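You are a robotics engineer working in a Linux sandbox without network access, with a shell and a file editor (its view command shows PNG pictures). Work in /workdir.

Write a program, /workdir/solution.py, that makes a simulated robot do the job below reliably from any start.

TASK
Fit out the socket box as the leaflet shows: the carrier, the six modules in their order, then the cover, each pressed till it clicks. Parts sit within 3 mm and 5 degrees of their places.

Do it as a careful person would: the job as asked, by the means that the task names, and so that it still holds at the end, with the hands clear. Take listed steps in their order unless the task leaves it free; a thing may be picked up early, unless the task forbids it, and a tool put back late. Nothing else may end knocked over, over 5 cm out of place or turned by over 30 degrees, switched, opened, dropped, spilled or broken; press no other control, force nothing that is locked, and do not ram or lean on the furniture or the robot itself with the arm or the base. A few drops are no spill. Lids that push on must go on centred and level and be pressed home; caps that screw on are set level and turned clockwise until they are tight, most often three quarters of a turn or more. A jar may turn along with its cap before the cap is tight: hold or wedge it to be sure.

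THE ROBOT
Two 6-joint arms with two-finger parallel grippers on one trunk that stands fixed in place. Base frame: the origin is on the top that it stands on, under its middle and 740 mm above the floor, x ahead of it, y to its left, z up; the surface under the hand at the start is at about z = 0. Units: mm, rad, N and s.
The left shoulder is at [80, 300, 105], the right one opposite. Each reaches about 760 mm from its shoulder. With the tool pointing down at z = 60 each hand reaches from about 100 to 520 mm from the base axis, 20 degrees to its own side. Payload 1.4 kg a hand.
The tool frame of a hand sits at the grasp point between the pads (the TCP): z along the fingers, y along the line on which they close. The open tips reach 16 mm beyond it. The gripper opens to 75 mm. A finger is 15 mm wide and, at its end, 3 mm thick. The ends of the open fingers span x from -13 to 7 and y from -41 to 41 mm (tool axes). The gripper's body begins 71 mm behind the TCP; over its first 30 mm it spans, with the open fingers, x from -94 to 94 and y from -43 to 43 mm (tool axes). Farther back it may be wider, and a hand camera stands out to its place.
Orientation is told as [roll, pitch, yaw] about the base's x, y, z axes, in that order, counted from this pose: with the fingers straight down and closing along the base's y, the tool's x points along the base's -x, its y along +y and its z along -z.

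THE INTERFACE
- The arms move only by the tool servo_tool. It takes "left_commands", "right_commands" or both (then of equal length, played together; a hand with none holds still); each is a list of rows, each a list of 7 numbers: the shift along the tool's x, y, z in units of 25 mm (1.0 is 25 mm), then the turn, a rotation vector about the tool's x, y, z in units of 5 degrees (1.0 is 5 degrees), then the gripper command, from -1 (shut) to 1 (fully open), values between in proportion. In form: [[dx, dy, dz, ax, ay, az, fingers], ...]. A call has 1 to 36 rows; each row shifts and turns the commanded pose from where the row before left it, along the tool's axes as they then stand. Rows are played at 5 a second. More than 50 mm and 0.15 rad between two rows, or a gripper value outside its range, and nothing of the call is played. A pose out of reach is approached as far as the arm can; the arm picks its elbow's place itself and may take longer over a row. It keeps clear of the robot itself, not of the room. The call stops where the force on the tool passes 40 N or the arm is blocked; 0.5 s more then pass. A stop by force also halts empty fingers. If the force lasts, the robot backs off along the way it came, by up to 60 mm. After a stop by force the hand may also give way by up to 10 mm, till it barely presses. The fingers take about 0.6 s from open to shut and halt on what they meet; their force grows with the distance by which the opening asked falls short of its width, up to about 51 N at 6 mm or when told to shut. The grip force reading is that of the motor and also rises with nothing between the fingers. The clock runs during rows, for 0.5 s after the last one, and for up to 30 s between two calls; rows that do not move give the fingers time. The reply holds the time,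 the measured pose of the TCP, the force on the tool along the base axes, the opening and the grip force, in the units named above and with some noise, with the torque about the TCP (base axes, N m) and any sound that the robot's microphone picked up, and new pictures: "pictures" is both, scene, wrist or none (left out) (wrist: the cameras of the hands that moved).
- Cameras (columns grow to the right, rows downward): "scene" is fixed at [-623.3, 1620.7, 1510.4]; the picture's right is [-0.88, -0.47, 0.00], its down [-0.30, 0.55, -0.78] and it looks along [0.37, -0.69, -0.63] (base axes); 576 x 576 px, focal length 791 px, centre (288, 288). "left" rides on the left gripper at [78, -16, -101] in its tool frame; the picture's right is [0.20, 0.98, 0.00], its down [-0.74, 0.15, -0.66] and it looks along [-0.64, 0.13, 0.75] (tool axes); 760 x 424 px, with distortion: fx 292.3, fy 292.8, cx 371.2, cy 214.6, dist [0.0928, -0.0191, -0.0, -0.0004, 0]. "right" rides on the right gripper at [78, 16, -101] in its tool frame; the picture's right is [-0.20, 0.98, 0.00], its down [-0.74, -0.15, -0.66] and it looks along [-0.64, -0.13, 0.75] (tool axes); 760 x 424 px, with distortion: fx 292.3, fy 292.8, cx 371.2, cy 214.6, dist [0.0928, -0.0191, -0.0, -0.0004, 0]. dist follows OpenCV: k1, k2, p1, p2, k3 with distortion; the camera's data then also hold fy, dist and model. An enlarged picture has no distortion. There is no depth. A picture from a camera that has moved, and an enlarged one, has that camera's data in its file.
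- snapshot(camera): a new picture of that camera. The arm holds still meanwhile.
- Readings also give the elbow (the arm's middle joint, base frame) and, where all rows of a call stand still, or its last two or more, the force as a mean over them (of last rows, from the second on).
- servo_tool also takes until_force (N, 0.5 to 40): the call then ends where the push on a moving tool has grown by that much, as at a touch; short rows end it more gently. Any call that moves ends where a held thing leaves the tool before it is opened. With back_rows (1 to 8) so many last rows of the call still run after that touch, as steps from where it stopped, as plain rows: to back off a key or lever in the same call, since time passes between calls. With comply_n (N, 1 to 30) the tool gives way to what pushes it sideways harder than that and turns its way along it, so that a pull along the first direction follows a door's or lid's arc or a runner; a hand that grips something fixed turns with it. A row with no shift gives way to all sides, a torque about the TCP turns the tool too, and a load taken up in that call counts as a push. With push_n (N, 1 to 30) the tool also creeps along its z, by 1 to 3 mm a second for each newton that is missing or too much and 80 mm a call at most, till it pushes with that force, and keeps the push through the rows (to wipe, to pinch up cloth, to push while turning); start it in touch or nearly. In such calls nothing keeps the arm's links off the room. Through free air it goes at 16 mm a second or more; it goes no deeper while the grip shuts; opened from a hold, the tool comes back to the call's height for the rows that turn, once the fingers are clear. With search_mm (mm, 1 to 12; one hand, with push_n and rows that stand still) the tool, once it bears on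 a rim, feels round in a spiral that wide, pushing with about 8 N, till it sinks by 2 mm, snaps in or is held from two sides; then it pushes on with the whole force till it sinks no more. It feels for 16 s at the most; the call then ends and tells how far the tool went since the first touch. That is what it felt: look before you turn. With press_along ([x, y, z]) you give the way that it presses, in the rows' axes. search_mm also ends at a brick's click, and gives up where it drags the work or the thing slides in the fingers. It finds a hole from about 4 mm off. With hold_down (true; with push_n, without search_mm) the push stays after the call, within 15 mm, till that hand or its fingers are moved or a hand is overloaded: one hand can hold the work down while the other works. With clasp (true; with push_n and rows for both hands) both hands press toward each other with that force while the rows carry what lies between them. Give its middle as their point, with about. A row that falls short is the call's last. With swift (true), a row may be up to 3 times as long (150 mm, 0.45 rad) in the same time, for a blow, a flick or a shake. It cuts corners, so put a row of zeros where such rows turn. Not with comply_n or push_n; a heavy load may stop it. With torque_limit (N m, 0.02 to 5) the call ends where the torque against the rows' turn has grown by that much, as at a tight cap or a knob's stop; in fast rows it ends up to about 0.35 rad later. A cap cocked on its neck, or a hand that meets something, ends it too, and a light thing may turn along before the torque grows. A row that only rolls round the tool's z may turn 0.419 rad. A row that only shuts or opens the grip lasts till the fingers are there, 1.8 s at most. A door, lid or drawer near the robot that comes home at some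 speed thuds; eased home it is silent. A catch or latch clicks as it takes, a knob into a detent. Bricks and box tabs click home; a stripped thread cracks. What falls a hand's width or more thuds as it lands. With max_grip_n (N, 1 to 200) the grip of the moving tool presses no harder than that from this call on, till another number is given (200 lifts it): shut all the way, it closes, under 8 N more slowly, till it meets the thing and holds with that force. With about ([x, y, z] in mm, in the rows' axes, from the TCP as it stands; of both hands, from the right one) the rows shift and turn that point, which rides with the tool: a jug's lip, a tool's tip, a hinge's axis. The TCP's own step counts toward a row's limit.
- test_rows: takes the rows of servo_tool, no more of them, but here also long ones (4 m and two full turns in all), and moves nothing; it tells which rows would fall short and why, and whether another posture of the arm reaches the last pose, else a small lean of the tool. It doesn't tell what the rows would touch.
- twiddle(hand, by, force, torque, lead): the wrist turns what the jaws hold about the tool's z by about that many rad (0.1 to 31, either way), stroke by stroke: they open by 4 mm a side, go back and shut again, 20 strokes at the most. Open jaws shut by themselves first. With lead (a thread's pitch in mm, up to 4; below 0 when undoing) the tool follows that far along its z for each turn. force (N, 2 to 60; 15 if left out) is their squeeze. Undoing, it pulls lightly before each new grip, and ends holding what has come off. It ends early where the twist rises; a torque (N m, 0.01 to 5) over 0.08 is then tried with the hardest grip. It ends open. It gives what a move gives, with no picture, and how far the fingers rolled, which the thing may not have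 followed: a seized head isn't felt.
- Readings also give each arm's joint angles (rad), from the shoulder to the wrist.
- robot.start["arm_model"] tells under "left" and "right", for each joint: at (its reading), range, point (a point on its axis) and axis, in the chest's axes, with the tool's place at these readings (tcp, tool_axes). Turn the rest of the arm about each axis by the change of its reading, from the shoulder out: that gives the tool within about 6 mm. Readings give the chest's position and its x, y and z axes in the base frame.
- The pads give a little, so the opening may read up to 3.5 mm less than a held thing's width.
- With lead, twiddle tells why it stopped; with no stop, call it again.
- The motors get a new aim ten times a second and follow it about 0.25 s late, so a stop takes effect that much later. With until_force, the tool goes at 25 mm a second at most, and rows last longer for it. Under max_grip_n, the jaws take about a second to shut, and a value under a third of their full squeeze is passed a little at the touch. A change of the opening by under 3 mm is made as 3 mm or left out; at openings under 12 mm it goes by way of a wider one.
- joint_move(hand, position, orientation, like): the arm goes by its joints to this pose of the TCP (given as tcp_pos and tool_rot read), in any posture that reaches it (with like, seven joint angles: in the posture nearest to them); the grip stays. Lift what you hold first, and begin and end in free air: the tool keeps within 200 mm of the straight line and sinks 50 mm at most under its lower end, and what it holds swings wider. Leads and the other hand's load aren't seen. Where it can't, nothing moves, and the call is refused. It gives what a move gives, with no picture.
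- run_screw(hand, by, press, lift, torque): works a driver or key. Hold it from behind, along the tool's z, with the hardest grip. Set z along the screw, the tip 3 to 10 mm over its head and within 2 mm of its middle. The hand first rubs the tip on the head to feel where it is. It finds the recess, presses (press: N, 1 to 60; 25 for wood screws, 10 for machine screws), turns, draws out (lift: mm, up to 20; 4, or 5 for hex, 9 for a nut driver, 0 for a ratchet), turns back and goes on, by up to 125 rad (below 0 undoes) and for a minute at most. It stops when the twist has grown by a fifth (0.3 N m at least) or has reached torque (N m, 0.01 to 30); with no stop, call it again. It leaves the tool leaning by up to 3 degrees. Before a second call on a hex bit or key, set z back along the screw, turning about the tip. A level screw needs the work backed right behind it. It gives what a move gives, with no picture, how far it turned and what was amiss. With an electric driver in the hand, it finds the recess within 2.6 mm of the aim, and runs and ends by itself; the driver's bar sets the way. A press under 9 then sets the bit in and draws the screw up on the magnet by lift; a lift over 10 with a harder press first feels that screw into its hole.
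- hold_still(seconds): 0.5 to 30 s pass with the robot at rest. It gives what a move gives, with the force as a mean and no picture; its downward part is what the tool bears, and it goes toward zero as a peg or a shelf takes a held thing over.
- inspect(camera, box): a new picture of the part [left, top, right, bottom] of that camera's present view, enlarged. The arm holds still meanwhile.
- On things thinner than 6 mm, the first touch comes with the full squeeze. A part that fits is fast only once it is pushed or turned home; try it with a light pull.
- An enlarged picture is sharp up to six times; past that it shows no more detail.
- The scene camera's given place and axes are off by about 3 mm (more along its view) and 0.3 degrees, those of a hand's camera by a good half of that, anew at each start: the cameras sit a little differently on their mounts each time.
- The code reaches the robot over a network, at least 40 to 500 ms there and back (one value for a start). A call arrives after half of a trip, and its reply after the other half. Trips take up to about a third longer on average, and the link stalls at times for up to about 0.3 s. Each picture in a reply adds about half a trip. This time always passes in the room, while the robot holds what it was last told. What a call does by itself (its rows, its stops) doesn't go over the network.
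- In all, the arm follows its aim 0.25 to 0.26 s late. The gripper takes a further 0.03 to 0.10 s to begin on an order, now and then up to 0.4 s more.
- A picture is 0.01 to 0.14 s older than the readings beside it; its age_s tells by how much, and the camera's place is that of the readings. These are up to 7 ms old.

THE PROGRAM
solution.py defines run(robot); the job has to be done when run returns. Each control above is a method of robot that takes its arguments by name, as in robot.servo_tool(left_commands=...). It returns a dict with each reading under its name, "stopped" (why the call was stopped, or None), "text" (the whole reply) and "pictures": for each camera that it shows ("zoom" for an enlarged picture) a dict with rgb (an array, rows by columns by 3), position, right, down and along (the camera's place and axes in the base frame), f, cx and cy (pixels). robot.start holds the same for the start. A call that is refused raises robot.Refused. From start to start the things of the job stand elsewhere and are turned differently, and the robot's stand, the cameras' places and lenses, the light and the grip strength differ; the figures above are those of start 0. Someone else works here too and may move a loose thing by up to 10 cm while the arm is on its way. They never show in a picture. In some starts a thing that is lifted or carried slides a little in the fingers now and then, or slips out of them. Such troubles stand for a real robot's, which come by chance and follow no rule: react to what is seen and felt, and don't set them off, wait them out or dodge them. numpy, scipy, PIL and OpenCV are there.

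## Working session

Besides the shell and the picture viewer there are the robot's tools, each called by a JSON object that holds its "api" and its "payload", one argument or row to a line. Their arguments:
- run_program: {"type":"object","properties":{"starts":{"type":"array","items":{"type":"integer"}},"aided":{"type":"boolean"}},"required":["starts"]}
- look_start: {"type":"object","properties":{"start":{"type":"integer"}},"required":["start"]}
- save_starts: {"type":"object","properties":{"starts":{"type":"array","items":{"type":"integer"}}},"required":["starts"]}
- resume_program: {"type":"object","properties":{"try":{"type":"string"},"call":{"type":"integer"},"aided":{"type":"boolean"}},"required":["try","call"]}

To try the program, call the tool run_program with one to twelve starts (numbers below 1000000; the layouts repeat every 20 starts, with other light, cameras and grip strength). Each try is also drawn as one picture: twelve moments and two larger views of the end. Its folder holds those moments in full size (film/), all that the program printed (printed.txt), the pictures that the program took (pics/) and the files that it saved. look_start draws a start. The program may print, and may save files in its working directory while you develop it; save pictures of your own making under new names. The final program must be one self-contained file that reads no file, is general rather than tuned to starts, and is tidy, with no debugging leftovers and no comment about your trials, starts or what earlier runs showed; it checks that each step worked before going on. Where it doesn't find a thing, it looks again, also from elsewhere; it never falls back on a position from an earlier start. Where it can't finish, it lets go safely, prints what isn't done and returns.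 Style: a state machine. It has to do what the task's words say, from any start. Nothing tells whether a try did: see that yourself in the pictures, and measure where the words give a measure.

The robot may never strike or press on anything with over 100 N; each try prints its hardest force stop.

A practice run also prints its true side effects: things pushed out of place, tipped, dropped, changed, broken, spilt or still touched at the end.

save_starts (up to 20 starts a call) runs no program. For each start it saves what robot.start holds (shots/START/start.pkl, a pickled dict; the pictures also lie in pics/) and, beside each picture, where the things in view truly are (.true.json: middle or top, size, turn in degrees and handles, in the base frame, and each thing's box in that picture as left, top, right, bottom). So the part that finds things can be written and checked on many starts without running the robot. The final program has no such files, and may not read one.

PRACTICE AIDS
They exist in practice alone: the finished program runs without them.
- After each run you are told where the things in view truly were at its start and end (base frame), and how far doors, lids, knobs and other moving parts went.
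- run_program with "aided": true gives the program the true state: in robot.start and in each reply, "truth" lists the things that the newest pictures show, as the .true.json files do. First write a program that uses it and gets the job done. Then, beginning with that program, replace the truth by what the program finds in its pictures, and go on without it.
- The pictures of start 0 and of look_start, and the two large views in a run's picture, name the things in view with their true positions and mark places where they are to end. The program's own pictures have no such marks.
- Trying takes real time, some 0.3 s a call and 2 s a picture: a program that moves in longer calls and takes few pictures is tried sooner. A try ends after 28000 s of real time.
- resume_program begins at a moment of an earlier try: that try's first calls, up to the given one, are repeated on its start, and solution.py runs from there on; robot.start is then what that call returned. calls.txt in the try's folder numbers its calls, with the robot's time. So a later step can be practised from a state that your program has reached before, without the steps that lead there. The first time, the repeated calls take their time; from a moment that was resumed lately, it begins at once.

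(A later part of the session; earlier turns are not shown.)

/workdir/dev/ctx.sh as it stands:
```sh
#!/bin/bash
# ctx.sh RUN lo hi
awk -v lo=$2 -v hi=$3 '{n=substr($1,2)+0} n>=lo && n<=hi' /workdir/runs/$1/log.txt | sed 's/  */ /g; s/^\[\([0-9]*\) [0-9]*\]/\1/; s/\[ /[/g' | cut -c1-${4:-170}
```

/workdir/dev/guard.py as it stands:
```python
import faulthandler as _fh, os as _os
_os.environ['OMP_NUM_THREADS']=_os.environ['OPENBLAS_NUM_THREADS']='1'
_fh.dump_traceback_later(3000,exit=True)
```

```bash
cd /workdir; grep -c BADSIGHT runs/039_*/log.txt | cut -d: -f2 | tr '\n' ' '; echo; dev/ctx.sh 039_start129 0 52 260; sed -n 44,51p runs/039_start129/calls.txt; grep -B4 -A2 "passed its limit" runs/039_start125/log.txt | cut -c1-170; dev/ctx.sh 039_start133 340 362; dev/ctx.sh 039_start131 352 370; grep -B14 -A5 "== tap" runs/039_start133/log.txt | cut -c1-150
```

```text
2 5 4 4 4 1 5 6 4 0 1 2 
0 == survey 
43 BADSIGHT left 0.44 0.64
43 BADSIGHT right 0.73 0.40
49 INTERRUPTED the arm fell short
49 == recover 
49 == survey 
44 82.4 s servo_tool
45 83.4 s joint_move
46 88.1 s servo_tool
47 88.5 s inspect
48 94.3 s servo_tool
49 95.5 s servo_tool
50 96.6 s joint_move
51 101.3 s servo_tool
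[607 111] lowered False [-0.4 -0.4  1.4 -0.   0.1  0.2] F [0.1, 0.0, 4.8] w 58.9
[607 111] == press cover
[608 111] pushed 8 False [-0.6 -1.6  0.  -0.4  0.1  0.1] F [1.6, -2.3, 10.4] w 58.9
[609 111] pushed 14 False [-0.6 -1.8 -0.5 -0.6  0.1  0.1] F [1.2, -1.7, 16.7] w 58.9
[610 111] TEXT stopped in row 3 (left hand): the force on the tool passed its limit at 40 N (the readings are from after the stop); the commanded pose is now the measured
[610 111] lowered True [-0.8 -1.5 -0.4 -0.4  0.1  0.2] F [1.5, -0.6, 2.4] w 58.9
[612 111] == verify cover
340 lowered False [-0.6 -0.9 6.5 -0.1 0.5 0.1] F [-0.1, 1.9, 7.7] w 44.0
340 == press yellow charger
341 pushed 8 False [-0.2 -0.9 4.2 0.1 0.4 0.2] F [-0.4, -1.0, 11.5] w 44.0
342 TEXT None heard: snap
342 pushed 14 True [0.4 -1. -2.3 0.3 0.1 0.1] F [-1.4, 1.4, 15.3] w 44.0
343 lowered True [-0.3 -1.2 -0. 0. 0.4 0. ] F [-3.3, -4.5, -3.1] w 44.0
345 == verify yellow charger
346 == choose 
346 CHOICE green pilot light right cost 8.2 lean 50 tool tilt 35 seat inf
346 == pick 
350 watch green 0.06 [-0.4 -1.7 3.8 -3.4 1.9 0.9] [38.9 15.8 -0.2] tilt 86/85 yaw 23
350 INTERRUPTED the green pilot light is not as it was
350 == recover 
351 == choose 
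351 == recheck 
355 study green 0.61 [3.9 0.6 0. ] tilt 81/85 yaw 7
355 == choose 
355 CHOICE green pilot light right cost 10.0 lean 50 tool tilt 31 seat inf
355 == pick 
357 watch green 0.81 [1.5 0.1 0.8 0.9 4.8 -0.5] [3.2 -0.2 -1.3] tilt 85/85 yaw 6
360 watch green 0.67 [0.3 -0. 0.6 0.1 0.1 -0.3] [2.7 -0.7 -1.6] tilt 86/85 yaw 3
362 down [-0.6 0.5 1.1]
352 grip 44.1 44.5
354 hold yellow 0.77 0.59 [-0.9 0.2 -0.9 0.9 1.4 0.1] inhand [-5.4 -0.3 22.7] [-0.1 -57.3 1. ]
354 == carry 
354 carry inf 5.945630156408025
354 == set_down 
357 hold yellow 0.23 0.21 [1.3 -0.6 -3. -0.5 -2.6 0.1] inhand [-6.5 0.3 25.8] [-0.2 -57.3 0.5]
363 watch yellow 0.24 [-1.1 0.3 0.1 -0.8 1.1 0.2] [-0.4 -1.4 -0.8] tilt 1/0 yaw 1
363 INTERRUPTED the yellow charger is not as it was
363 == recover 
364 == choose 
364 == recheck 
368 study yellow 0.73 [0.3 -1.7 1.2] tilt 0/0 yaw 1
368 == choose 
368 CHOICE yellow charger left cost 0.5 lean 10 tool tilt 10 seat 0.2998470309776087
368 == pick 
[401 108] over [0.2 0.5 1. ] [ 0.7 -0.5 28.   0.   0.  -0.2] F [-0.4, 0.5, 1.1] w 44.0
[401 108] == lower 
[402 108] lowered False [-0.8  0.1  6.6  0.1  0.4 -0.2] F [1.0, 3.0, 7.6] w 44.0
[402 108] == press green pilot light
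[403 108] pushed 8 False [-0.2  0.   4.2  0.1  0.3 -0.1] F [1.2, 1.2, 13.3] w 44.0
[404 108] pushed 14 False [-0.1  0.1 -0.   0.3  0.3 -0. ] F [0.9, 1.3, 16.9] w 44.0
[405 108] pushed 20 False [ 0.5  0.7 -1.7  0.3  0.1 -0. ] F [-0.2, 0.1, 21.3] w 44.0
[406 108] pushed 26 False [ 2.6  1.4 -6.2  0.6 -0.6 -0. ] F [-1.6, 0.8, 24.6] w 44.0
[407 108] pushed 32 False [ 3.3  1.4 -8.2  0.8 -0.9  0. ] F [-0.7, 1.6, 30.2] w 44.0
[408 108] lowered False [-0.7  0.8  0.3  0.3  0.5 -0.1] F [-1.3, -0.5, 1.5] w 44.0
[410 108] == verify green pilot light
[411 108] box green 0.64 [-0.1  0.5  0.5  0.  -0.  -0.1] 
[412 109] watch green 0.74 [-0.6  0.4  0.8 -0.8  0.4  0.7] [ 3.   0.6 -3.4] tilt 1/1 yaw 1
[412 109] verify [-0.6 -0.3  0.3 -0.8  0.4  0.8]
[412 109] == tap 
[418 109] TEXT None heard: snap
[418 109] pushed 8 True  F [-0.4, 0.7, 10.3] w 34.1
[421 109] == verify green pilot light
[422 109] == choose 
[422 112] CHOICE blue dimmer right cost 7.2 lean 40 tool tilt 45 seat inf
```

```bash
cd /workdir && ls && cat final.sh build.sh && wc -l src/*.py
```

```text
__pycache__
build.sh
dev
final.sh
mont.py
pics
runs
shots
solution.py
src
start0
tools_view.py
#!/bin/bash
cd /workdir; cat src/p*.py | python3 -c "
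import sys,re
s=sys.stdin.read()
s=s.replace('    def note(self, *what):\n        pass\n\n','')
sys.stdout.write(re.sub(r'(?m)^ *self\.note\(.*\n','',s))" > solution.py; python3 -m py_compile solution.py
#!/bin/bash
cd /workdir; (cat dev/guard.py src/p*.py; for f in "$@"; do cat dev/$f; done) > solution.py; python3 -m py_compile solution.py
    96 src/p0_geom.py
   237 src/p1_shapes.py
   253 src/p2_vision.py
   225 src/p3_kin.py
   322 src/p4_find.py
   216 src/p5_arm.py
   117 src/p6_room.py
   174 src/p7_plan.py
   588 src/p8_job.py
    18 src/p9_run.py
  2246 total
```

```bash
cd /workdir && ./final.sh && sed -n 1,600p solution.py
```

```text
"""Fits out the socket box: the carrier, the six modules in the leaflet's order, the cover.

Things are found by fitting edge models to the pictures. The box serves as the target on
which both arms are calibrated. A planner picks grasps, and where needed stands a part up
or passes it to the other arm by way of the table. Each part is steered over its place by
the hand camera and pressed till it clicks. Units are mm and rad; poses are 4 x 4 matrices.
"""
import re
from contextlib import suppress
from copy import copy
from itertools import islice, product

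import cv2
import numpy as np
from scipy.spatial import ConvexHull
from scipy.spatial.transform import Rotation

# ---------------------------------------------------------------- geometry

EX, EY, EZ = np.eye(3)
DEG = np.pi / 180
DOWN = np.diag([-1.0, 1.0, -1.0])
CORNERS = np.array(list(product((-1.0, 1.0), repeat=3)))
QUARTER_TURN = np.array([[0.0, -1, 0, 0], [1, 0, 0, 0], [0, 0, 1, 0], [0, 0, 0, 1]])
HALF_TURN = QUARTER_TURN @ QUARTER_TURN


def turn(vector):
    return cv2.Rodrigues(np.asarray(vector, float))[0]


def turn_of(matrix):
    return Rotation.from_matrix(matrix[..., :3, :3]).as_rotvec()


def turns(axis, angles):
    """A stack of rotation matrices about the axis with that index."""
    i, j = (axis + 1) % 3, (axis + 2) % 3
    out = np.zeros(np.shape(angles) + (3, 3))
    out[..., axis, axis] = 1
    out[..., i, i] = out[..., j, j] = np.cos(angles)
    out[..., j, i] = np.sin(angles)
    out[..., i, j] = -out[..., j, i]
    return out


def pose(rotation=np.eye(3), position=(0, 0, 0)):
    lead = np.broadcast_shapes(np.shape(rotation)[:-2], np.shape(position)[:-1])
    out = np.zeros(lead + (4, 4))
    out[..., :3, :3], out[..., :3, 3], out[..., 3, 3] = rotation, position, 1
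    return out


def shift(x=0.0, y=0.0, z=0.0):
    return pose(position=(x, y, z))


def flat_pose(x, y, z, yaw):
    return pose(turns(2, yaw), (x, y, z))


def inverse(T):
    back = np.swapaxes(T[..., :3, :3], -1, -2)
    return pose(back, -(back @ T[..., :3, 3:])[..., 0])


def carry(T, points):
    """The points moved by a pose, or by each of a stack of poses."""
    offset = T[..., :3, 3] if np.ndim(points) == 1 else T[..., None, :3, 3]
    return points @ np.swapaxes(T[..., :3, :3], -1, -2) + offset


def nudged(T, step, centre=np.zeros(3)):
    """T shifted and turned by a step in its own axes, about a point of its own."""
    rotation = turn(step[3:])
    return T @ pose(rotation, step[:3] + centre - rotation @ centre)


def step_between(A, B, centre=np.zeros(3)):
    """The step that nudges A to B."""
    D = inverse(A) @ B
    return np.concatenate([carry(D, centre) - centre, turn_of(D)], -1)


def length(vectors):
    return np.linalg.norm(vectors, axis=-1)


def unit(vectors):
    return vectors / np.maximum(length(vectors), 1e-9)[..., None]


def yaw_of(T):
    return np.arctan2(T[1, 0], T[0, 0])


# ---------------------------------------------------------------- shapes of the things

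class Shape:
    """Edges to fit, blocks that hide them or can be hit, and spots of a known paint."""

    def __init__(self):
        self.lines, self.blocks, self.spots = [], [], []

    def line(self, a, b):
        self.lines.append((np.array(a, float), np.array(b, float)))

    def loop(self, points):
        for a, b in zip(points, np.roll(points, 1, axis=0)):
            self.line(a, b)

    def rect(self, a, b, z, x=0.0, y=0.0):
        self.loop([(x + i * a, y + j * b, z) for i, j in ((1, 1), (-1, 1), (-1, -1), (1, -1))])

    def circle(self, radius, z, x=0.0, y=0.0, sides=24):
        angles = np.arange(sides) * 2 * np.pi / sides
        radius /= np.cos(np.pi / sides)
        self.loop([(x + radius * np.cos(t), y + radius * np.sin(t), z) for t in angles])

    def posts(self, a, b, low, high, inset=0.0):
        for i, j in product((1, -1), repeat=2):
            self.line((i * (a - inset), j * (b - inset), low), (i * a, j * b, high))

    def block(self, a, b, low, high, x=0.0, y=0.0):
        self.blocks.append((x, y, (low + high) / 2, a, b, (high - low) / 2))

    def ring(self, a, b, inner_a, inner_b, low, high):
        for side in (1, -1):
            self.block(a, (b - inner_b) / 2, low, high, y=side * (b + inner_b) / 2)
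            self.block((a - inner_a) / 2, b, low, high, x=side * (a + inner_a) / 2)

    def paint(self, colour, xs, ys, zs):
        self.spots += [(colour, point) for point in product(xs, ys, zs)]

    def add(self, other, offset):
        self.lines += [(a + offset, b + offset) for a, b in other.lines]
        self.blocks += [(*(block[:3] + offset), *block[3:]) for block in other.solid]

    def finish(self, spacing):
        counts = [max(1, int(length(b - a) / spacing)) for a, b in self.lines]
        self.points = np.array([a + (b - a) * (k + 0.5) / n
                                for (a, b), n in zip(self.lines, counts) for k in range(n)])
        self.tangents = np.repeat([unit(b - a) for a, b in self.lines], counts, axis=0)
        self.solid = np.array(self.blocks)
        low = (self.solid[:, :3] - self.solid[:, 3:]).min(0)
        high = (self.solid[:, :3] + self.solid[:, 3:]).max(0)
        self.centre, self.half = (low + high) / 2, (high - low) / 2
        self.radius = length(self.half)
        self.corners = self.centre + CORNERS * self.half
        self.spot_paints = np.array([PAINTS.index(c) for c, _ in self.spots], int)
        self.spot_points = np.array([p for _, p in self.spots], float).reshape(-1, 3)
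        return self

    def hulls(self, placed):
        return [carry(placed, block[:3] + CORNERS * block[3:]) for block in self.solid]

    def hides(self, points, eye):
        """Which of the points lie behind a block, seen from the eye."""
        rays = unit(eye - points)
        rays = np.where(np.abs(rays) < 1e-9, 1e-9, rays)[:, None]
        middle = (self.solid[:, :3] - points[:, None]) / rays
        reach = (self.solid[:, 3:] - 0.02) / np.abs(rays)
        enter, leave = (middle - reach).max(2), (middle + reach).min(2)
        return (leave > np.maximum(enter, 0) + 0.25).any(1)


PAINTS = ['dark', 'white', 'red', 'yellow', 'green', 'blue', 'orange']
RIM, PLATE_TOP, CARRIER_TOP, COVER_TOP, BOARD_TOP = 58.0, 21.5, 14.0, 19.0, 9.0
CAP_FOOT, CAP_TOP, CAP_HALF, BOWL_FLOOR, PITCH = 24.7, 38.0, 22.5, 26.0, 23.5
SHEET = pose(turns(0, 60 * DEG), (0, -96, 2))


def box_shape():
    s = Shape()
    s.block(139.4, 59.4, 3, PLATE_TOP)
    s.rect(139.4, 59.4, PLATE_TOP)
    s.rect(139.4, 59.4, 3)
    s.posts(139.4, 59.4, 3, PLATE_TOP)
    s.ring(105, 30, 95.5, 25, PLATE_TOP, RIM)
    s.rect(105, 30, RIM)
    s.rect(95.5, 25, RIM)
    s.rect(105, 30, PLATE_TOP)
    s.posts(105, 30, PLATE_TOP, RIM)
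    for y in (2.4, 4.7, -2.4, -4.7):
        s.line((-95.5, y, RIM - 15.75), (95.5, y, RIM - 15.75))
    s.rect(35.4, 8.15, PLATE_TOP, y=-44.75)
    s.paint('orange', (-110, -116, -122), (-3, 3), (44,))
    return s.finish(4)


def carrier_shape():
    s, flange = Shape(), 5.7
    s.ring(98.5, 25.9, 92.1, 21.5, flange, CARRIER_TOP)
    s.ring(94, 23, 92.1, 21.5, 0, flange)
    for rect in ((98.5, 25.9, CARRIER_TOP), (98.5, 25.9, flange), (92.1, 21.5, CARRIER_TOP), (92.1, 21.5, 0), (94, 23, 0)):
        s.rect(*rect)
    s.posts(98.5, 25.9, flange, CARRIER_TOP)
    for x in np.arange(-2, 3) * PITCH:
        s.block(1.05, 21.5, flange, CARRIER_TOP, x=x)
        for side, z in product((1.05, -1.05), (flange, CARRIER_TOP)):
            s.line((x + side, -21.5, z), (x + side, 21.5, z))
        s.paint('dark', (x,), (-12, 0, 12), (CARRIER_TOP,))
    s.paint('dark', np.linspace(-90, 90, 10), (-23.7, 23.7), (CARRIER_TOP,))
    s.paint('dark', (-95, 95), (-12, 0, 12), (CARRIER_TOP,))
    return s.finish(3)


def cover_shape():
    s = Shape()
    s.ring(105, 30, 93.6, 23.4, 11, COVER_TOP)
    s.ring(105, 30, 100, 27, 0, 11)
    for rect in ((105, 30, COVER_TOP), (105, 30, 0), (93.6, 23.4, COVER_TOP), (93.6, 23.4, 11), (100, 27, 0)):
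        s.rect(*rect)
    s.posts(105, 30, 0, COVER_TOP)
    s.paint('white', np.linspace(-95, 95, 10), (-26.5, 26.5), (COVER_TOP,))
    s.paint('white', (-99, 99), (-14, 0, 14), (COVER_TOP,))
    return s.finish(3)


def module_shape(colour, half):
    """A coloured cap on a dark body with a bevelled foot, and what its kind has on top."""
    s, bevel, inset, brim = Shape(), 2.25, 1.5, 37.75
    a, b, body_a, body_b = half - 0.27, CAP_HALF - 0.25, half - 1.8, 20.5
    s.block(a, b, CAP_FOOT, brim)
    s.rect(a, b, CAP_FOOT)
    s.rect(a, b, brim)
    s.posts(a, b, CAP_FOOT, brim)
    s.block(body_a, body_b, bevel, CAP_FOOT)
    s.rect(body_a, body_b, bevel)
    s.posts(body_a, body_b, bevel, CAP_FOOT)
    s.block(body_a - inset, body_b - inset, 0, bevel)
    s.rect(body_a - inset, body_b - inset, 0)
    s.posts(body_a, body_b, 0, bevel, inset)
    if half == CAP_HALF:
        s.circle(18.75, CAP_TOP)
    elif colour == 'dark':
        s.block(8.8, 18.95, brim, 39.9)
        s.rect(8.8, 18.95, 39.9)
        s.rect(4.1, 1.6, 40.4)
    elif colour == 'yellow':
        for y in (9, -9):
            s.rect(6.6, 2.8, 38.15, y=y)
    elif colour == 'green':
        s.block(7.7, 13.05, brim, 39.3)
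        s.rect(7.7, 13.05, 39.3)
    else:
        s.block(5.5, 5.5, brim, 44)
        s.circle(8, 42.7, sides=12)
        s.circle(6.5, 44.2, sides=12)
    across, along = np.array([-0.5, 0.5]) * a, (-14, 0, 14)
    s.paint(colour, (-a, a), along, (30, 34))
    s.paint(colour, across, (-b, b), (32,))
    s.paint(colour, (-0.8 * a, 0.8 * a), (-18, 18), (40 if colour == 'dark' else CAP_TOP,))
    s.paint('dark', (-body_a, body_a), along, (7, 15))
    s.paint('dark', across, (-body_b, body_b), (11,))
    s.paint('dark', across, (-10, 10), (0,))
    return s.finish(2.5)


def board_shape(a, b):
    s = Shape()
    s.block(a, b, 0, BOARD_TOP)
    s.rect(a, b, BOARD_TOP)
    s.rect(a, b, 0)
    return s.finish(6)


def leaflet_shape():
    """The sheet's outline, its panels and the drawing from above, on the leaning stand."""
    s = Shape()
    s.block(210, 96, -2, -1)
    sheet = Shape()
    sheet.rect(210, 152.5, 0, y=152.5)
    sheet.rect(45.5, 19.7, 0, 151.5, 63)
    for u in (-100.3, 0, 100.3):
        sheet.line((u, 7, 0), (u, 272, 0))
    for t in (140, 272):
        sheet.line((-200, t, 0), (200, t, 0))
    s.lines = [(carry(SHEET, a), carry(SHEET, b)) for a, b in sheet.lines]
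    return s.finish(6)


class Part:
    """A part to fit: its shape, its seat in the box, and where it was last seen."""

    def __init__(self, name, shape, paint, seat, mouth, entry):
        """The part enters its place at the mouth's height over the seat, and clears all at the entry's.

        It sinks to the snug height without force. A module gives the one before it a berth.
        """
        self.name, self.shape, self.paint = name, shape, paint
        self.seat, self.mouth, self.entry = seat, mouth, entry
        self.frame = shape.half[0] > 50
        self.socket = not self.frame and shape.half[0] > 20
        self.snug = 4.0 if self.frame else 6.0 if self.socket else 10.5
        self.berth = 0.0 if self.frame or paint == 'white' else 0.6
        self.pose, self.in_doubt, self.lifted, self.fitted = None, False, False, False
        self.failed_grasps, self.shunned, self.doubts, self.moves, self.jams, self.pin_evidence = [], [], 0, 0, 0, 0

    @property
    def middle(self):
        return carry(self.pose, self.shape.centre)

    def attitudes(self, leaning):
        """The ways a module can lie on a flat top, or also lean on something, in every direction."""
        rests = [(np.eye(3), np.pi / 2 if self.socket else np.pi), (turns(0, np.pi), np.pi)]
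        for axis in (1,) if self.socket else (1, 0):
            tilts = (85,) if not leaning else (20, 45, 65, 85, 105) if axis else (20, 85)
            rests += [(turns(axis, tilt * DEG), 2 * np.pi) for tilt in tilts]
        return [turns(2, yaw) @ rest for rest, span in rests for yaw in np.arange(0, span - 0.01, 11.25 * DEG)]

    def block(self, placed):
        """The block that the part takes up at a pose."""
        return placed @ shift(*self.shape.centre), self.shape.half

    def balls(self):
        """Balls (x, y, z, radius) that roughly fill the part."""
        centre, half = self.shape.centre, self.shape.half
        radius = min(half.min(), 13)
        steps = [np.linspace(radius - h, h - radius, int(np.ceil(h / radius - 0.2))) for h in half]
        return np.array([(*(centre + offset), radius + 1) for offset in product(*steps)])


def parts_in_order():
    """The parts as the leaflet orders them; the box's x runs from the gland to the far end."""
    modules = [('white socket', 'white', -70), ('black rocker', 'dark', -35.25), ('yellow charger', 'yellow', -11.75),
               ('green pilot light', 'green', 11.75), ('blue dimmer', 'blue', 35.25), ('red socket', 'red', 70)]
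    return [Part('carrier', carrier_shape(), 'dark', shift(z=RIM - 6), 6, 30),
            *(Part(name, module_shape(paint, 22.5 if 'socket' in name else 11.25), paint, shift(x, 0, 41.5), 24.5, 46)
              for name, paint, x in modules),
            Part('cover', cover_shape(), 'white', shift(z=RIM), 9, 36)]


# ---------------------------------------------------------------- pictures and edge fitting

def sample(image, pixels, border=cv2.BORDER_REPLICATE):
    """The image read between its pixels, at an array of (column, row) pairs."""
    grid = np.asarray(pixels, np.float32)
    values = cv2.remap(image, grid.reshape(len(grid), -1, 2), None, cv2.INTER_LINEAR, borderMode=border)
    return values.reshape(grid.shape[:-1] + image.shape[2:])


def edge_field(image, blocked):
    """Edge strength (0 to 1) times the cosine and sine of twice the edge's angle."""
    log = np.log(image + 20)
    gx, gy = cv2.Sobel(log, -1, 1, 0) / 8, cv2.Sobel(log, -1, 0, 1) / 8
    xx, yy, xy = (gx * gx).sum(2), (gy * gy).sum(2), (gx * gy).sum(2)
    field = np.dstack([yy - xx, -2 * xy]) / (xx + yy + 0.05 ** 2)[..., None]
    field[cv2.dilate(blocked, np.ones((3, 3), np.uint8)) > 0] = 0
    return field


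def doubled(tangents):
    angle = 2 * np.arctan2(tangents[:, 1], tangents[:, 0])
    return np.c_[np.cos(angle), np.sin(angle)].astype(np.float32)


class View:
    """A picture, its lens, the camera's pose, the pixels that are blocked and the shapes that may screen others."""

    def __init__(self, rgb, focal, centre, radial, camera):
        self.image = cv2.GaussianBlur(rgb.astype(np.float32), (0, 0), 0.7)
        self.focal, self.centre, self.radial = np.array(focal), np.array(centre), radial
        self.camera = camera
        self.size = np.array(rgb.shape[1::-1])
        self.blocked = np.zeros(rgb.shape[:2], np.uint8)
        self.wood = np.median(self.image[::8, ::8].reshape(-1, 3), axis=0)
        self.arm = self.joints = self.behind_fingers = None
        self.screens = []

    @classmethod
    def of(cls, picture):
        u, _, vt = np.linalg.svd(np.c_[picture['right'], picture['down'], picture['along']])
        return cls(picture['rgb'], (picture['f'], picture.get('fy', picture['f'])),
                   (picture['cx'] - 0.5, picture['cy'] - 0.5), picture.get('dist', (0, 0))[:2],
                   pose(u @ vt, picture['position']))

    def project(self, points):
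        """Pixels of points given in the camera's axes."""
        flat = points[..., :2] / np.maximum(points[..., 2:], 1)
        r2 = np.minimum((flat * flat).sum(-1, keepdims=True), 3)
        return self.centre + self.focal * flat * (1 + self.radial[0] * r2 + self.radial[1] * r2 * r2)

    def pixels(self, points):
        return self.project(carry(inverse(self.camera), points))

    def rays(self, pixels):
        flat = bent = (pixels - self.centre) / self.focal
        for _ in range(6 if self.radial[0] else 0):
            r2 = (flat * flat).sum(-1, keepdims=True)
            flat = bent / (1 + self.radial[0] * r2 + self.radial[1] * r2 * r2)
        return np.concatenate([flat, np.ones_like(flat[..., :1])], -1)

    def shows(self, pixels):
        inside = ((pixels > 3) & (pixels < self.size - 4)).all(-1)
        column, row = pixels[inside].round().astype(int).T
        inside[inside] = self.blocked[row, column] == 0
        return inside

    def screened(self, placed, points):
        """Which points of a thing at that pose lie behind one of the screens."""
        hidden = np.zeros(len(points), bool)
        for shape, at in self.screens:
            hidden |= shape.hides(carry(inverse(at) @ placed, points), carry(inverse(at), self.camera[:3, 3]))
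        return hidden

    def grain(self, point):
        """About how many mm a pixel covers at that point."""
        return max(carry(inverse(self.camera), point)[2], 30) / self.focal[0]

    def block(self, hulls, margin):
        """Blocks what lies behind convex things, each given by its corners."""
        for corners in hulls:
            local = carry(inverse(self.camera), corners)
            spread = np.linspace(local[:, None], local, 5).reshape(-1, 3)
            grown = (spread[:, None] + CORNERS * margin).reshape(-1, 3)
            grown = grown[grown[:, 2] > 0.5 * length(grown[:, :2])]
            if len(grown):
                cv2.fillConvexPoly(self.blocked, cv2.convexHull(self.project(grown).astype(np.int32)), 1)

    def balance(self, tint):
        """Takes the wood to be of this tint, and as light as most of the picture."""
        free = self.image[::6, ::6][self.blocked[::6, ::6] == 0]
        if len(free):
            self.wood = tint / tint.mean() * np.percentile(free.mean(1), 60)

    def share_shown(self, shape, placed):
        points = carry(inverse(self.camera) @ placed, shape.points[::3])
        return (self.shows(self.project(points)) & (points[:, 2] > 20)).mean()

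    def patch(self, point, radius, grain):
        """The surroundings of a point, as a camera aimed at it would see them."""
        offset = carry(inverse(self.camera), point)
        aim = turn(unit(np.cross(EZ, offset)) * np.arccos(unit(offset)[2]))
        half, focal = int(radius / grain), length(offset) / grain
        steps = np.arange(-half, half + 1) / focal
        rays = np.dstack([*np.meshgrid(steps, steps), np.ones((2 * half + 1,) * 2)]) @ aim.T
        source = self.project(rays * 1000)
        shrink = grain / self.grain(point)
        image = cv2.GaussianBlur(self.image, (0, 0), 0.4 * shrink) if shrink > 1.5 else self.image
        out = View(sample(image, source), (focal, focal), (half, half), (0, 0), self.camera @ pose(aim))
        out.blocked, out.wood = (~self.shows(source)).astype(np.uint8), self.wood
        return out


class Fit:
    """A shape's pose as seen in a view, with how well and how much of it was seen."""

    def __init__(self, view, shape, placed, prior, reaches, spots=True):
        self.view, self.shape = view, shape
        weight = np.diag(np.asarray(prior, float) ** -2) if np.ndim(prior) == 1 else prior
        grain = view.grain(carry(placed, shape.centre))
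        self.pose = placed
        for reach in reaches:
            reach = max(reach / grain, 0.9)
            self.match(reach)
            for _ in range(3):
                misses, jacobian = self.misses()
                trust = 0.3 * self.strength / (misses ** 2 + (0.5 * reach) ** 2)
                self.information = jacobian.T @ (jacobian * trust[:, None])
                pull = jacobian.T @ (trust * misses) + weight @ step_between(placed, self.pose, shape.centre)
                self.pose = nudged(self.pose, -np.linalg.solve(self.information + weight, pull), shape.centre)
        support = self.strength * np.exp(-0.5 * (self.misses()[0] / reach) ** 2)
        self.edges = float(support.sum() / (len(support) + 3))
        self.paint = self.paint_match() if spots and shape.spots else 1.0
        self.merit = self.edges * (0.3 + 0.7 * self.paint)
        self.score = self.merit * ramp(self.seen, -0.1, 0.6)

    def match(self, reach):
        """Finds the picture's edge next to each visible point of the shape's edges."""
        view, shape = self.view, self.shape
        local = inverse(view.camera) @ self.pose
        open_to_eye = ~shape.hides(shape.points, inverse(local)[:3, 3])
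        points = carry(local, shape.points)
        seen = open_to_eye & (points[:, 2] > 20) & view.shows(view.project(points)) & ~view.screened(self.pose, shape.points)
        self.seen = seen.sum() / max(open_to_eye.sum(), 1)
        self.points, self.index, points = shape.points[seen], np.nonzero(seen)[0], points[seen]
        self.strength, self.planes = np.zeros(0), np.zeros((0, 3))
        if not seen.any():
            return
        pixels = view.project(points)
        tangents = view.project(points + shape.tangents[seen] @ local[:3, :3].T) - pixels
        normals = unit(tangents) @ [[0, 1], [-1, 0]]
        offsets = np.arange(-int(2.5 * reach + 2), int(2.5 * reach + 2) + 1)
        grid = (pixels[:, None, None] + offsets[:, None, None] * normals[:, None, None]
                + np.linspace(-1, 1, 5)[:, None] * tangents[:, None, None])
        profile = sample(view.image, grid).mean(2)
        slope, offsets = length(profile[:, 2:] - profile[:, :-2]) / 2, offsets[1:-1]
        contrast = slope / (profile[:, 1:-1].mean(2) + 20)
        strength = contrast / (contrast + 0.04) * (contrast > 0.008)
        peak = np.pad((slope[:, 1:-1] >= slope[:, 2:]) & (slope[:, 1:-1] > slope[:, :-2]), ((0, 0), (1, 1)))
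        merit = peak * strength * np.exp(-0.5 * (offsets / reach) ** 2)
        rows, best = np.arange(len(pixels)), np.clip(merit.argmax(1), 1, len(offsets) - 2)
        before, at, after = (slope[rows, best + k] for k in (-1, 0, 1))
        fine = np.clip(0.5 * (before - after) / np.minimum(before - 2 * at + after, -1e-6), -0.5, 0.5)
        found = pixels + (offsets[best] + fine)[:, None] * normals
        planes = unit(np.cross(view.rays(found), view.rays(found + unit(tangents))))
        per_pixel = np.abs((planes * (view.rays(found + normals) - view.rays(found))).sum(1)) * points[:, 2]
        self.planes = planes / np.maximum(per_pixel, 1e-3)[:, None]
        self.strength = np.where(merit[rows, best] > 0, strength[rows, best], 0)

    def misses(self):
        """Distances in pixels from the matched edges, and how a nudge changes them."""
        local = inverse(self.view.camera) @ self.pose
        normals = self.planes @ local[:3, :3]
        return ((carry(local, self.points) * self.planes).sum(1),
                np.c_[normals, np.cross(self.points - self.shape.centre, normals)])

    def weight(self):
        """How firmly the fit pins the pose down, given that the camera's own pose is a little off."""
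        local = inverse(self.view.camera) @ self.pose
        back, lever = local[:3, :3].T, carry(local, self.shape.centre)
        spread = np.block([[back, -back @ np.cross(np.eye(3), lever)], [np.zeros((3, 3)), back]])
        shake = np.repeat([0.7, 0.003] if self.view.arm else [4.0, 0.006], 3)
        own = np.linalg.inv(0.1 * self.information + np.diag([1e-4] * 3 + [4] * 3))
        return np.linalg.inv(own + spread * shake ** 2 @ spread.T)

    def paint_match(self):
        """How well the spots in plain view show their paints; the worst paint counts the most."""
        shape, camera = self.shape, inverse(self.pose) @ self.view.camera
        pixels = self.view.pixels(carry(self.pose, shape.spot_points))
        seen = self.view.shows(pixels) & ~self.view.screened(self.pose, shape.spot_points)
        for eye in carry(camera, 0.16 * length(camera[:3, 3] - shape.centre) * np.array([EX, -EX, EY, -EY])):
            seen &= ~shape.hides(shape.spot_points, eye)
        if not seen.any():
            return 0.7
        paints = shape.spot_paints[seen]
        shown = paint_shares(sample(self.view.image, pixels[seen]), self.view.wood)[np.arange(len(paints)), paints]
        return float(0.5 * shown.mean() + 0.5 * min(shown[paints == p].mean() for p in set(paints)))


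def ramp(value, low, high):
    return np.clip((value - low) / (high - low), 0, 1)


def paint_shares(rgb, wood):
    """How much each colour looks like each of the paints, judged against the table's wood."""
    log = np.log((rgb + 8) / (wood + 8)).astype(np.float32)
    a, b, light = log[..., 0] - log[..., 1], log[..., 1] - log[..., 2], log.mean(-1)
    red = ramp(a - np.maximum(b, 0), 0.15, 0.3) * ramp(b, 0.18, 0.08)
    yellow = ramp(b - 0.8 * a, 0.11, 0.2) * ramp(a + 0.1 * light, -0.2, -0.1)
    green = ramp(a + 0.1 * light, -0.12, -0.22) * ramp(b - 0.5 * a, 0.02, 0.11)
    blue = ramp(b, -0.2, -0.27) * ramp(a, 0.1, 0)
    orange = ramp(a - 0.3 * b, 0.12, 0.25) * ramp(b, -0.07, 0.02)
    plain, grey = 1 - np.maximum.reduce([red, yellow, green, blue]), ramp(b, -0.06, -0.11)
    dark = plain * np.maximum(ramp(light, -0.5, -0.9), grey * ramp(light, 0.25, 0))
    white = plain * ramp(light, -0.8, -0.3) * (0.4 + 0.6 * grey * ramp(light, -0.3, 0.15))
    return np.stack([dark, white, red, yellow, green, blue, orange], -1)


def slide(view, shape, guesses, radius, grain, keep):
    """Slides each guess over the picture; gives the best few, each where it fits best."""
    middle = carry(guesses[0], shape.centre)
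    depth = length(middle - view.camera[:3, 3])
    extent = shape.radius * min(1.8, depth / max(depth - 0.7 * shape.radius, 1))
    patch = view.patch(middle, extent + radius, grain)
    maps = np.dstack([edge_field(patch.image, patch.blocked),
                      paint_shares(patch.image, patch.wood) * (patch.blocked == 0)[..., None]])
    span = int(radius / grain)
    maps = np.pad(cv2.GaussianBlur(maps, (0, 0), 1.3).transpose(2, 0, 1), ((0, 0), (span, span), (span, span)))
    windows = np.lib.stride_tricks.sliding_window_view(maps, (2 * span + 1,) * 2, (1, 2))[..., ::2, ::2]
    thin = slice(None, None, max(1, len(shape.points) // 160))
    points, tangents = shape.points[thin], shape.tangents[thin]

    def shown(model_points, local):
        pixels = patch.project(carry(local, model_points))
        open_to_eye = ~shape.hides(model_points, inverse(local)[:3, 3])
        seen = open_to_eye & ((pixels > 0) & (pixels < patch.size - 1)).all(1)
        return seen, pixels[seen], max(open_to_eye.sum(), 1)

    found = []
    for guess in guesses:
        local = inverse(patch.camera) @ guess
        seen, pixels, count = shown(points, local)
        angles = doubled(patch.project(carry(local, points[seen] + tangents[seen])) - pixels)
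        column, row = pixels.round().astype(int).T
        score = np.einsum('nc,cnij->ij', angles, windows[:2, row, column]) / count
        seen, pixels, count = shown(shape.spot_points, local)
        column, row = pixels.round().astype(int).T
        score += 0.4 * windows[2 + shape.spot_paints[seen], row, column].sum(0) / max(count, 20)
        down, right = (np.array(np.unravel_index(score.argmax(), score.shape)) * 2 - span) / patch.focal
        found.append((score.max(), patch.camera @ pose(turn((-down, right, 0))) @ local))
    found.sort(key=lambda entry: -entry[0])
    return [placed for _, placed in found[:keep]]


# ---------------------------------------------------------------- the arms' geometry

# Joint angles here count from the pose with the upper arm upright and the rest pointing
# ahead, about z, y, y, y, z and x, and are alike for both arms.
SHOULDER, UPPER_ARM = np.array([20.0, 0, 105]), np.array([0, 0, 264.0])
FOREARM, WRIST = np.array([245.0, 0, 60]), np.array([74.0, 0, 0])
FLANGE = pose([[0, 0, 1], [0, 1, 0], [-1, 0, 0]], (166.3, 0, -44))
CAMERA = pose(turns(1, -41.05 * DEG) @ turns(2, 90 * DEG), (79.3, 0, -101.05))
JOINT_LOW = np.array([-2.58, -1.536, -1.16, -1.536, -1.4, -2.059])
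JOINT_HIGH = np.array([2.58, 2.059, 1.484, 1.536, 1.4, 2.059])
FULL_OPEN, TIP, PAD = 75.0, 16.0, np.array([1.0, 0, 11])

# How far off an arm may be: its joints' zeros, their sag, the camera's mount, the arm's foot.
ARM_SPREADS = np.r_[0.015, 0.015, 0.015, 0.05, 0.05, 0.05, [0.005] * 3, [1.5] * 3, [0.003] * 3, [20] * 3, 0.01, 0.01, 0.001]
```

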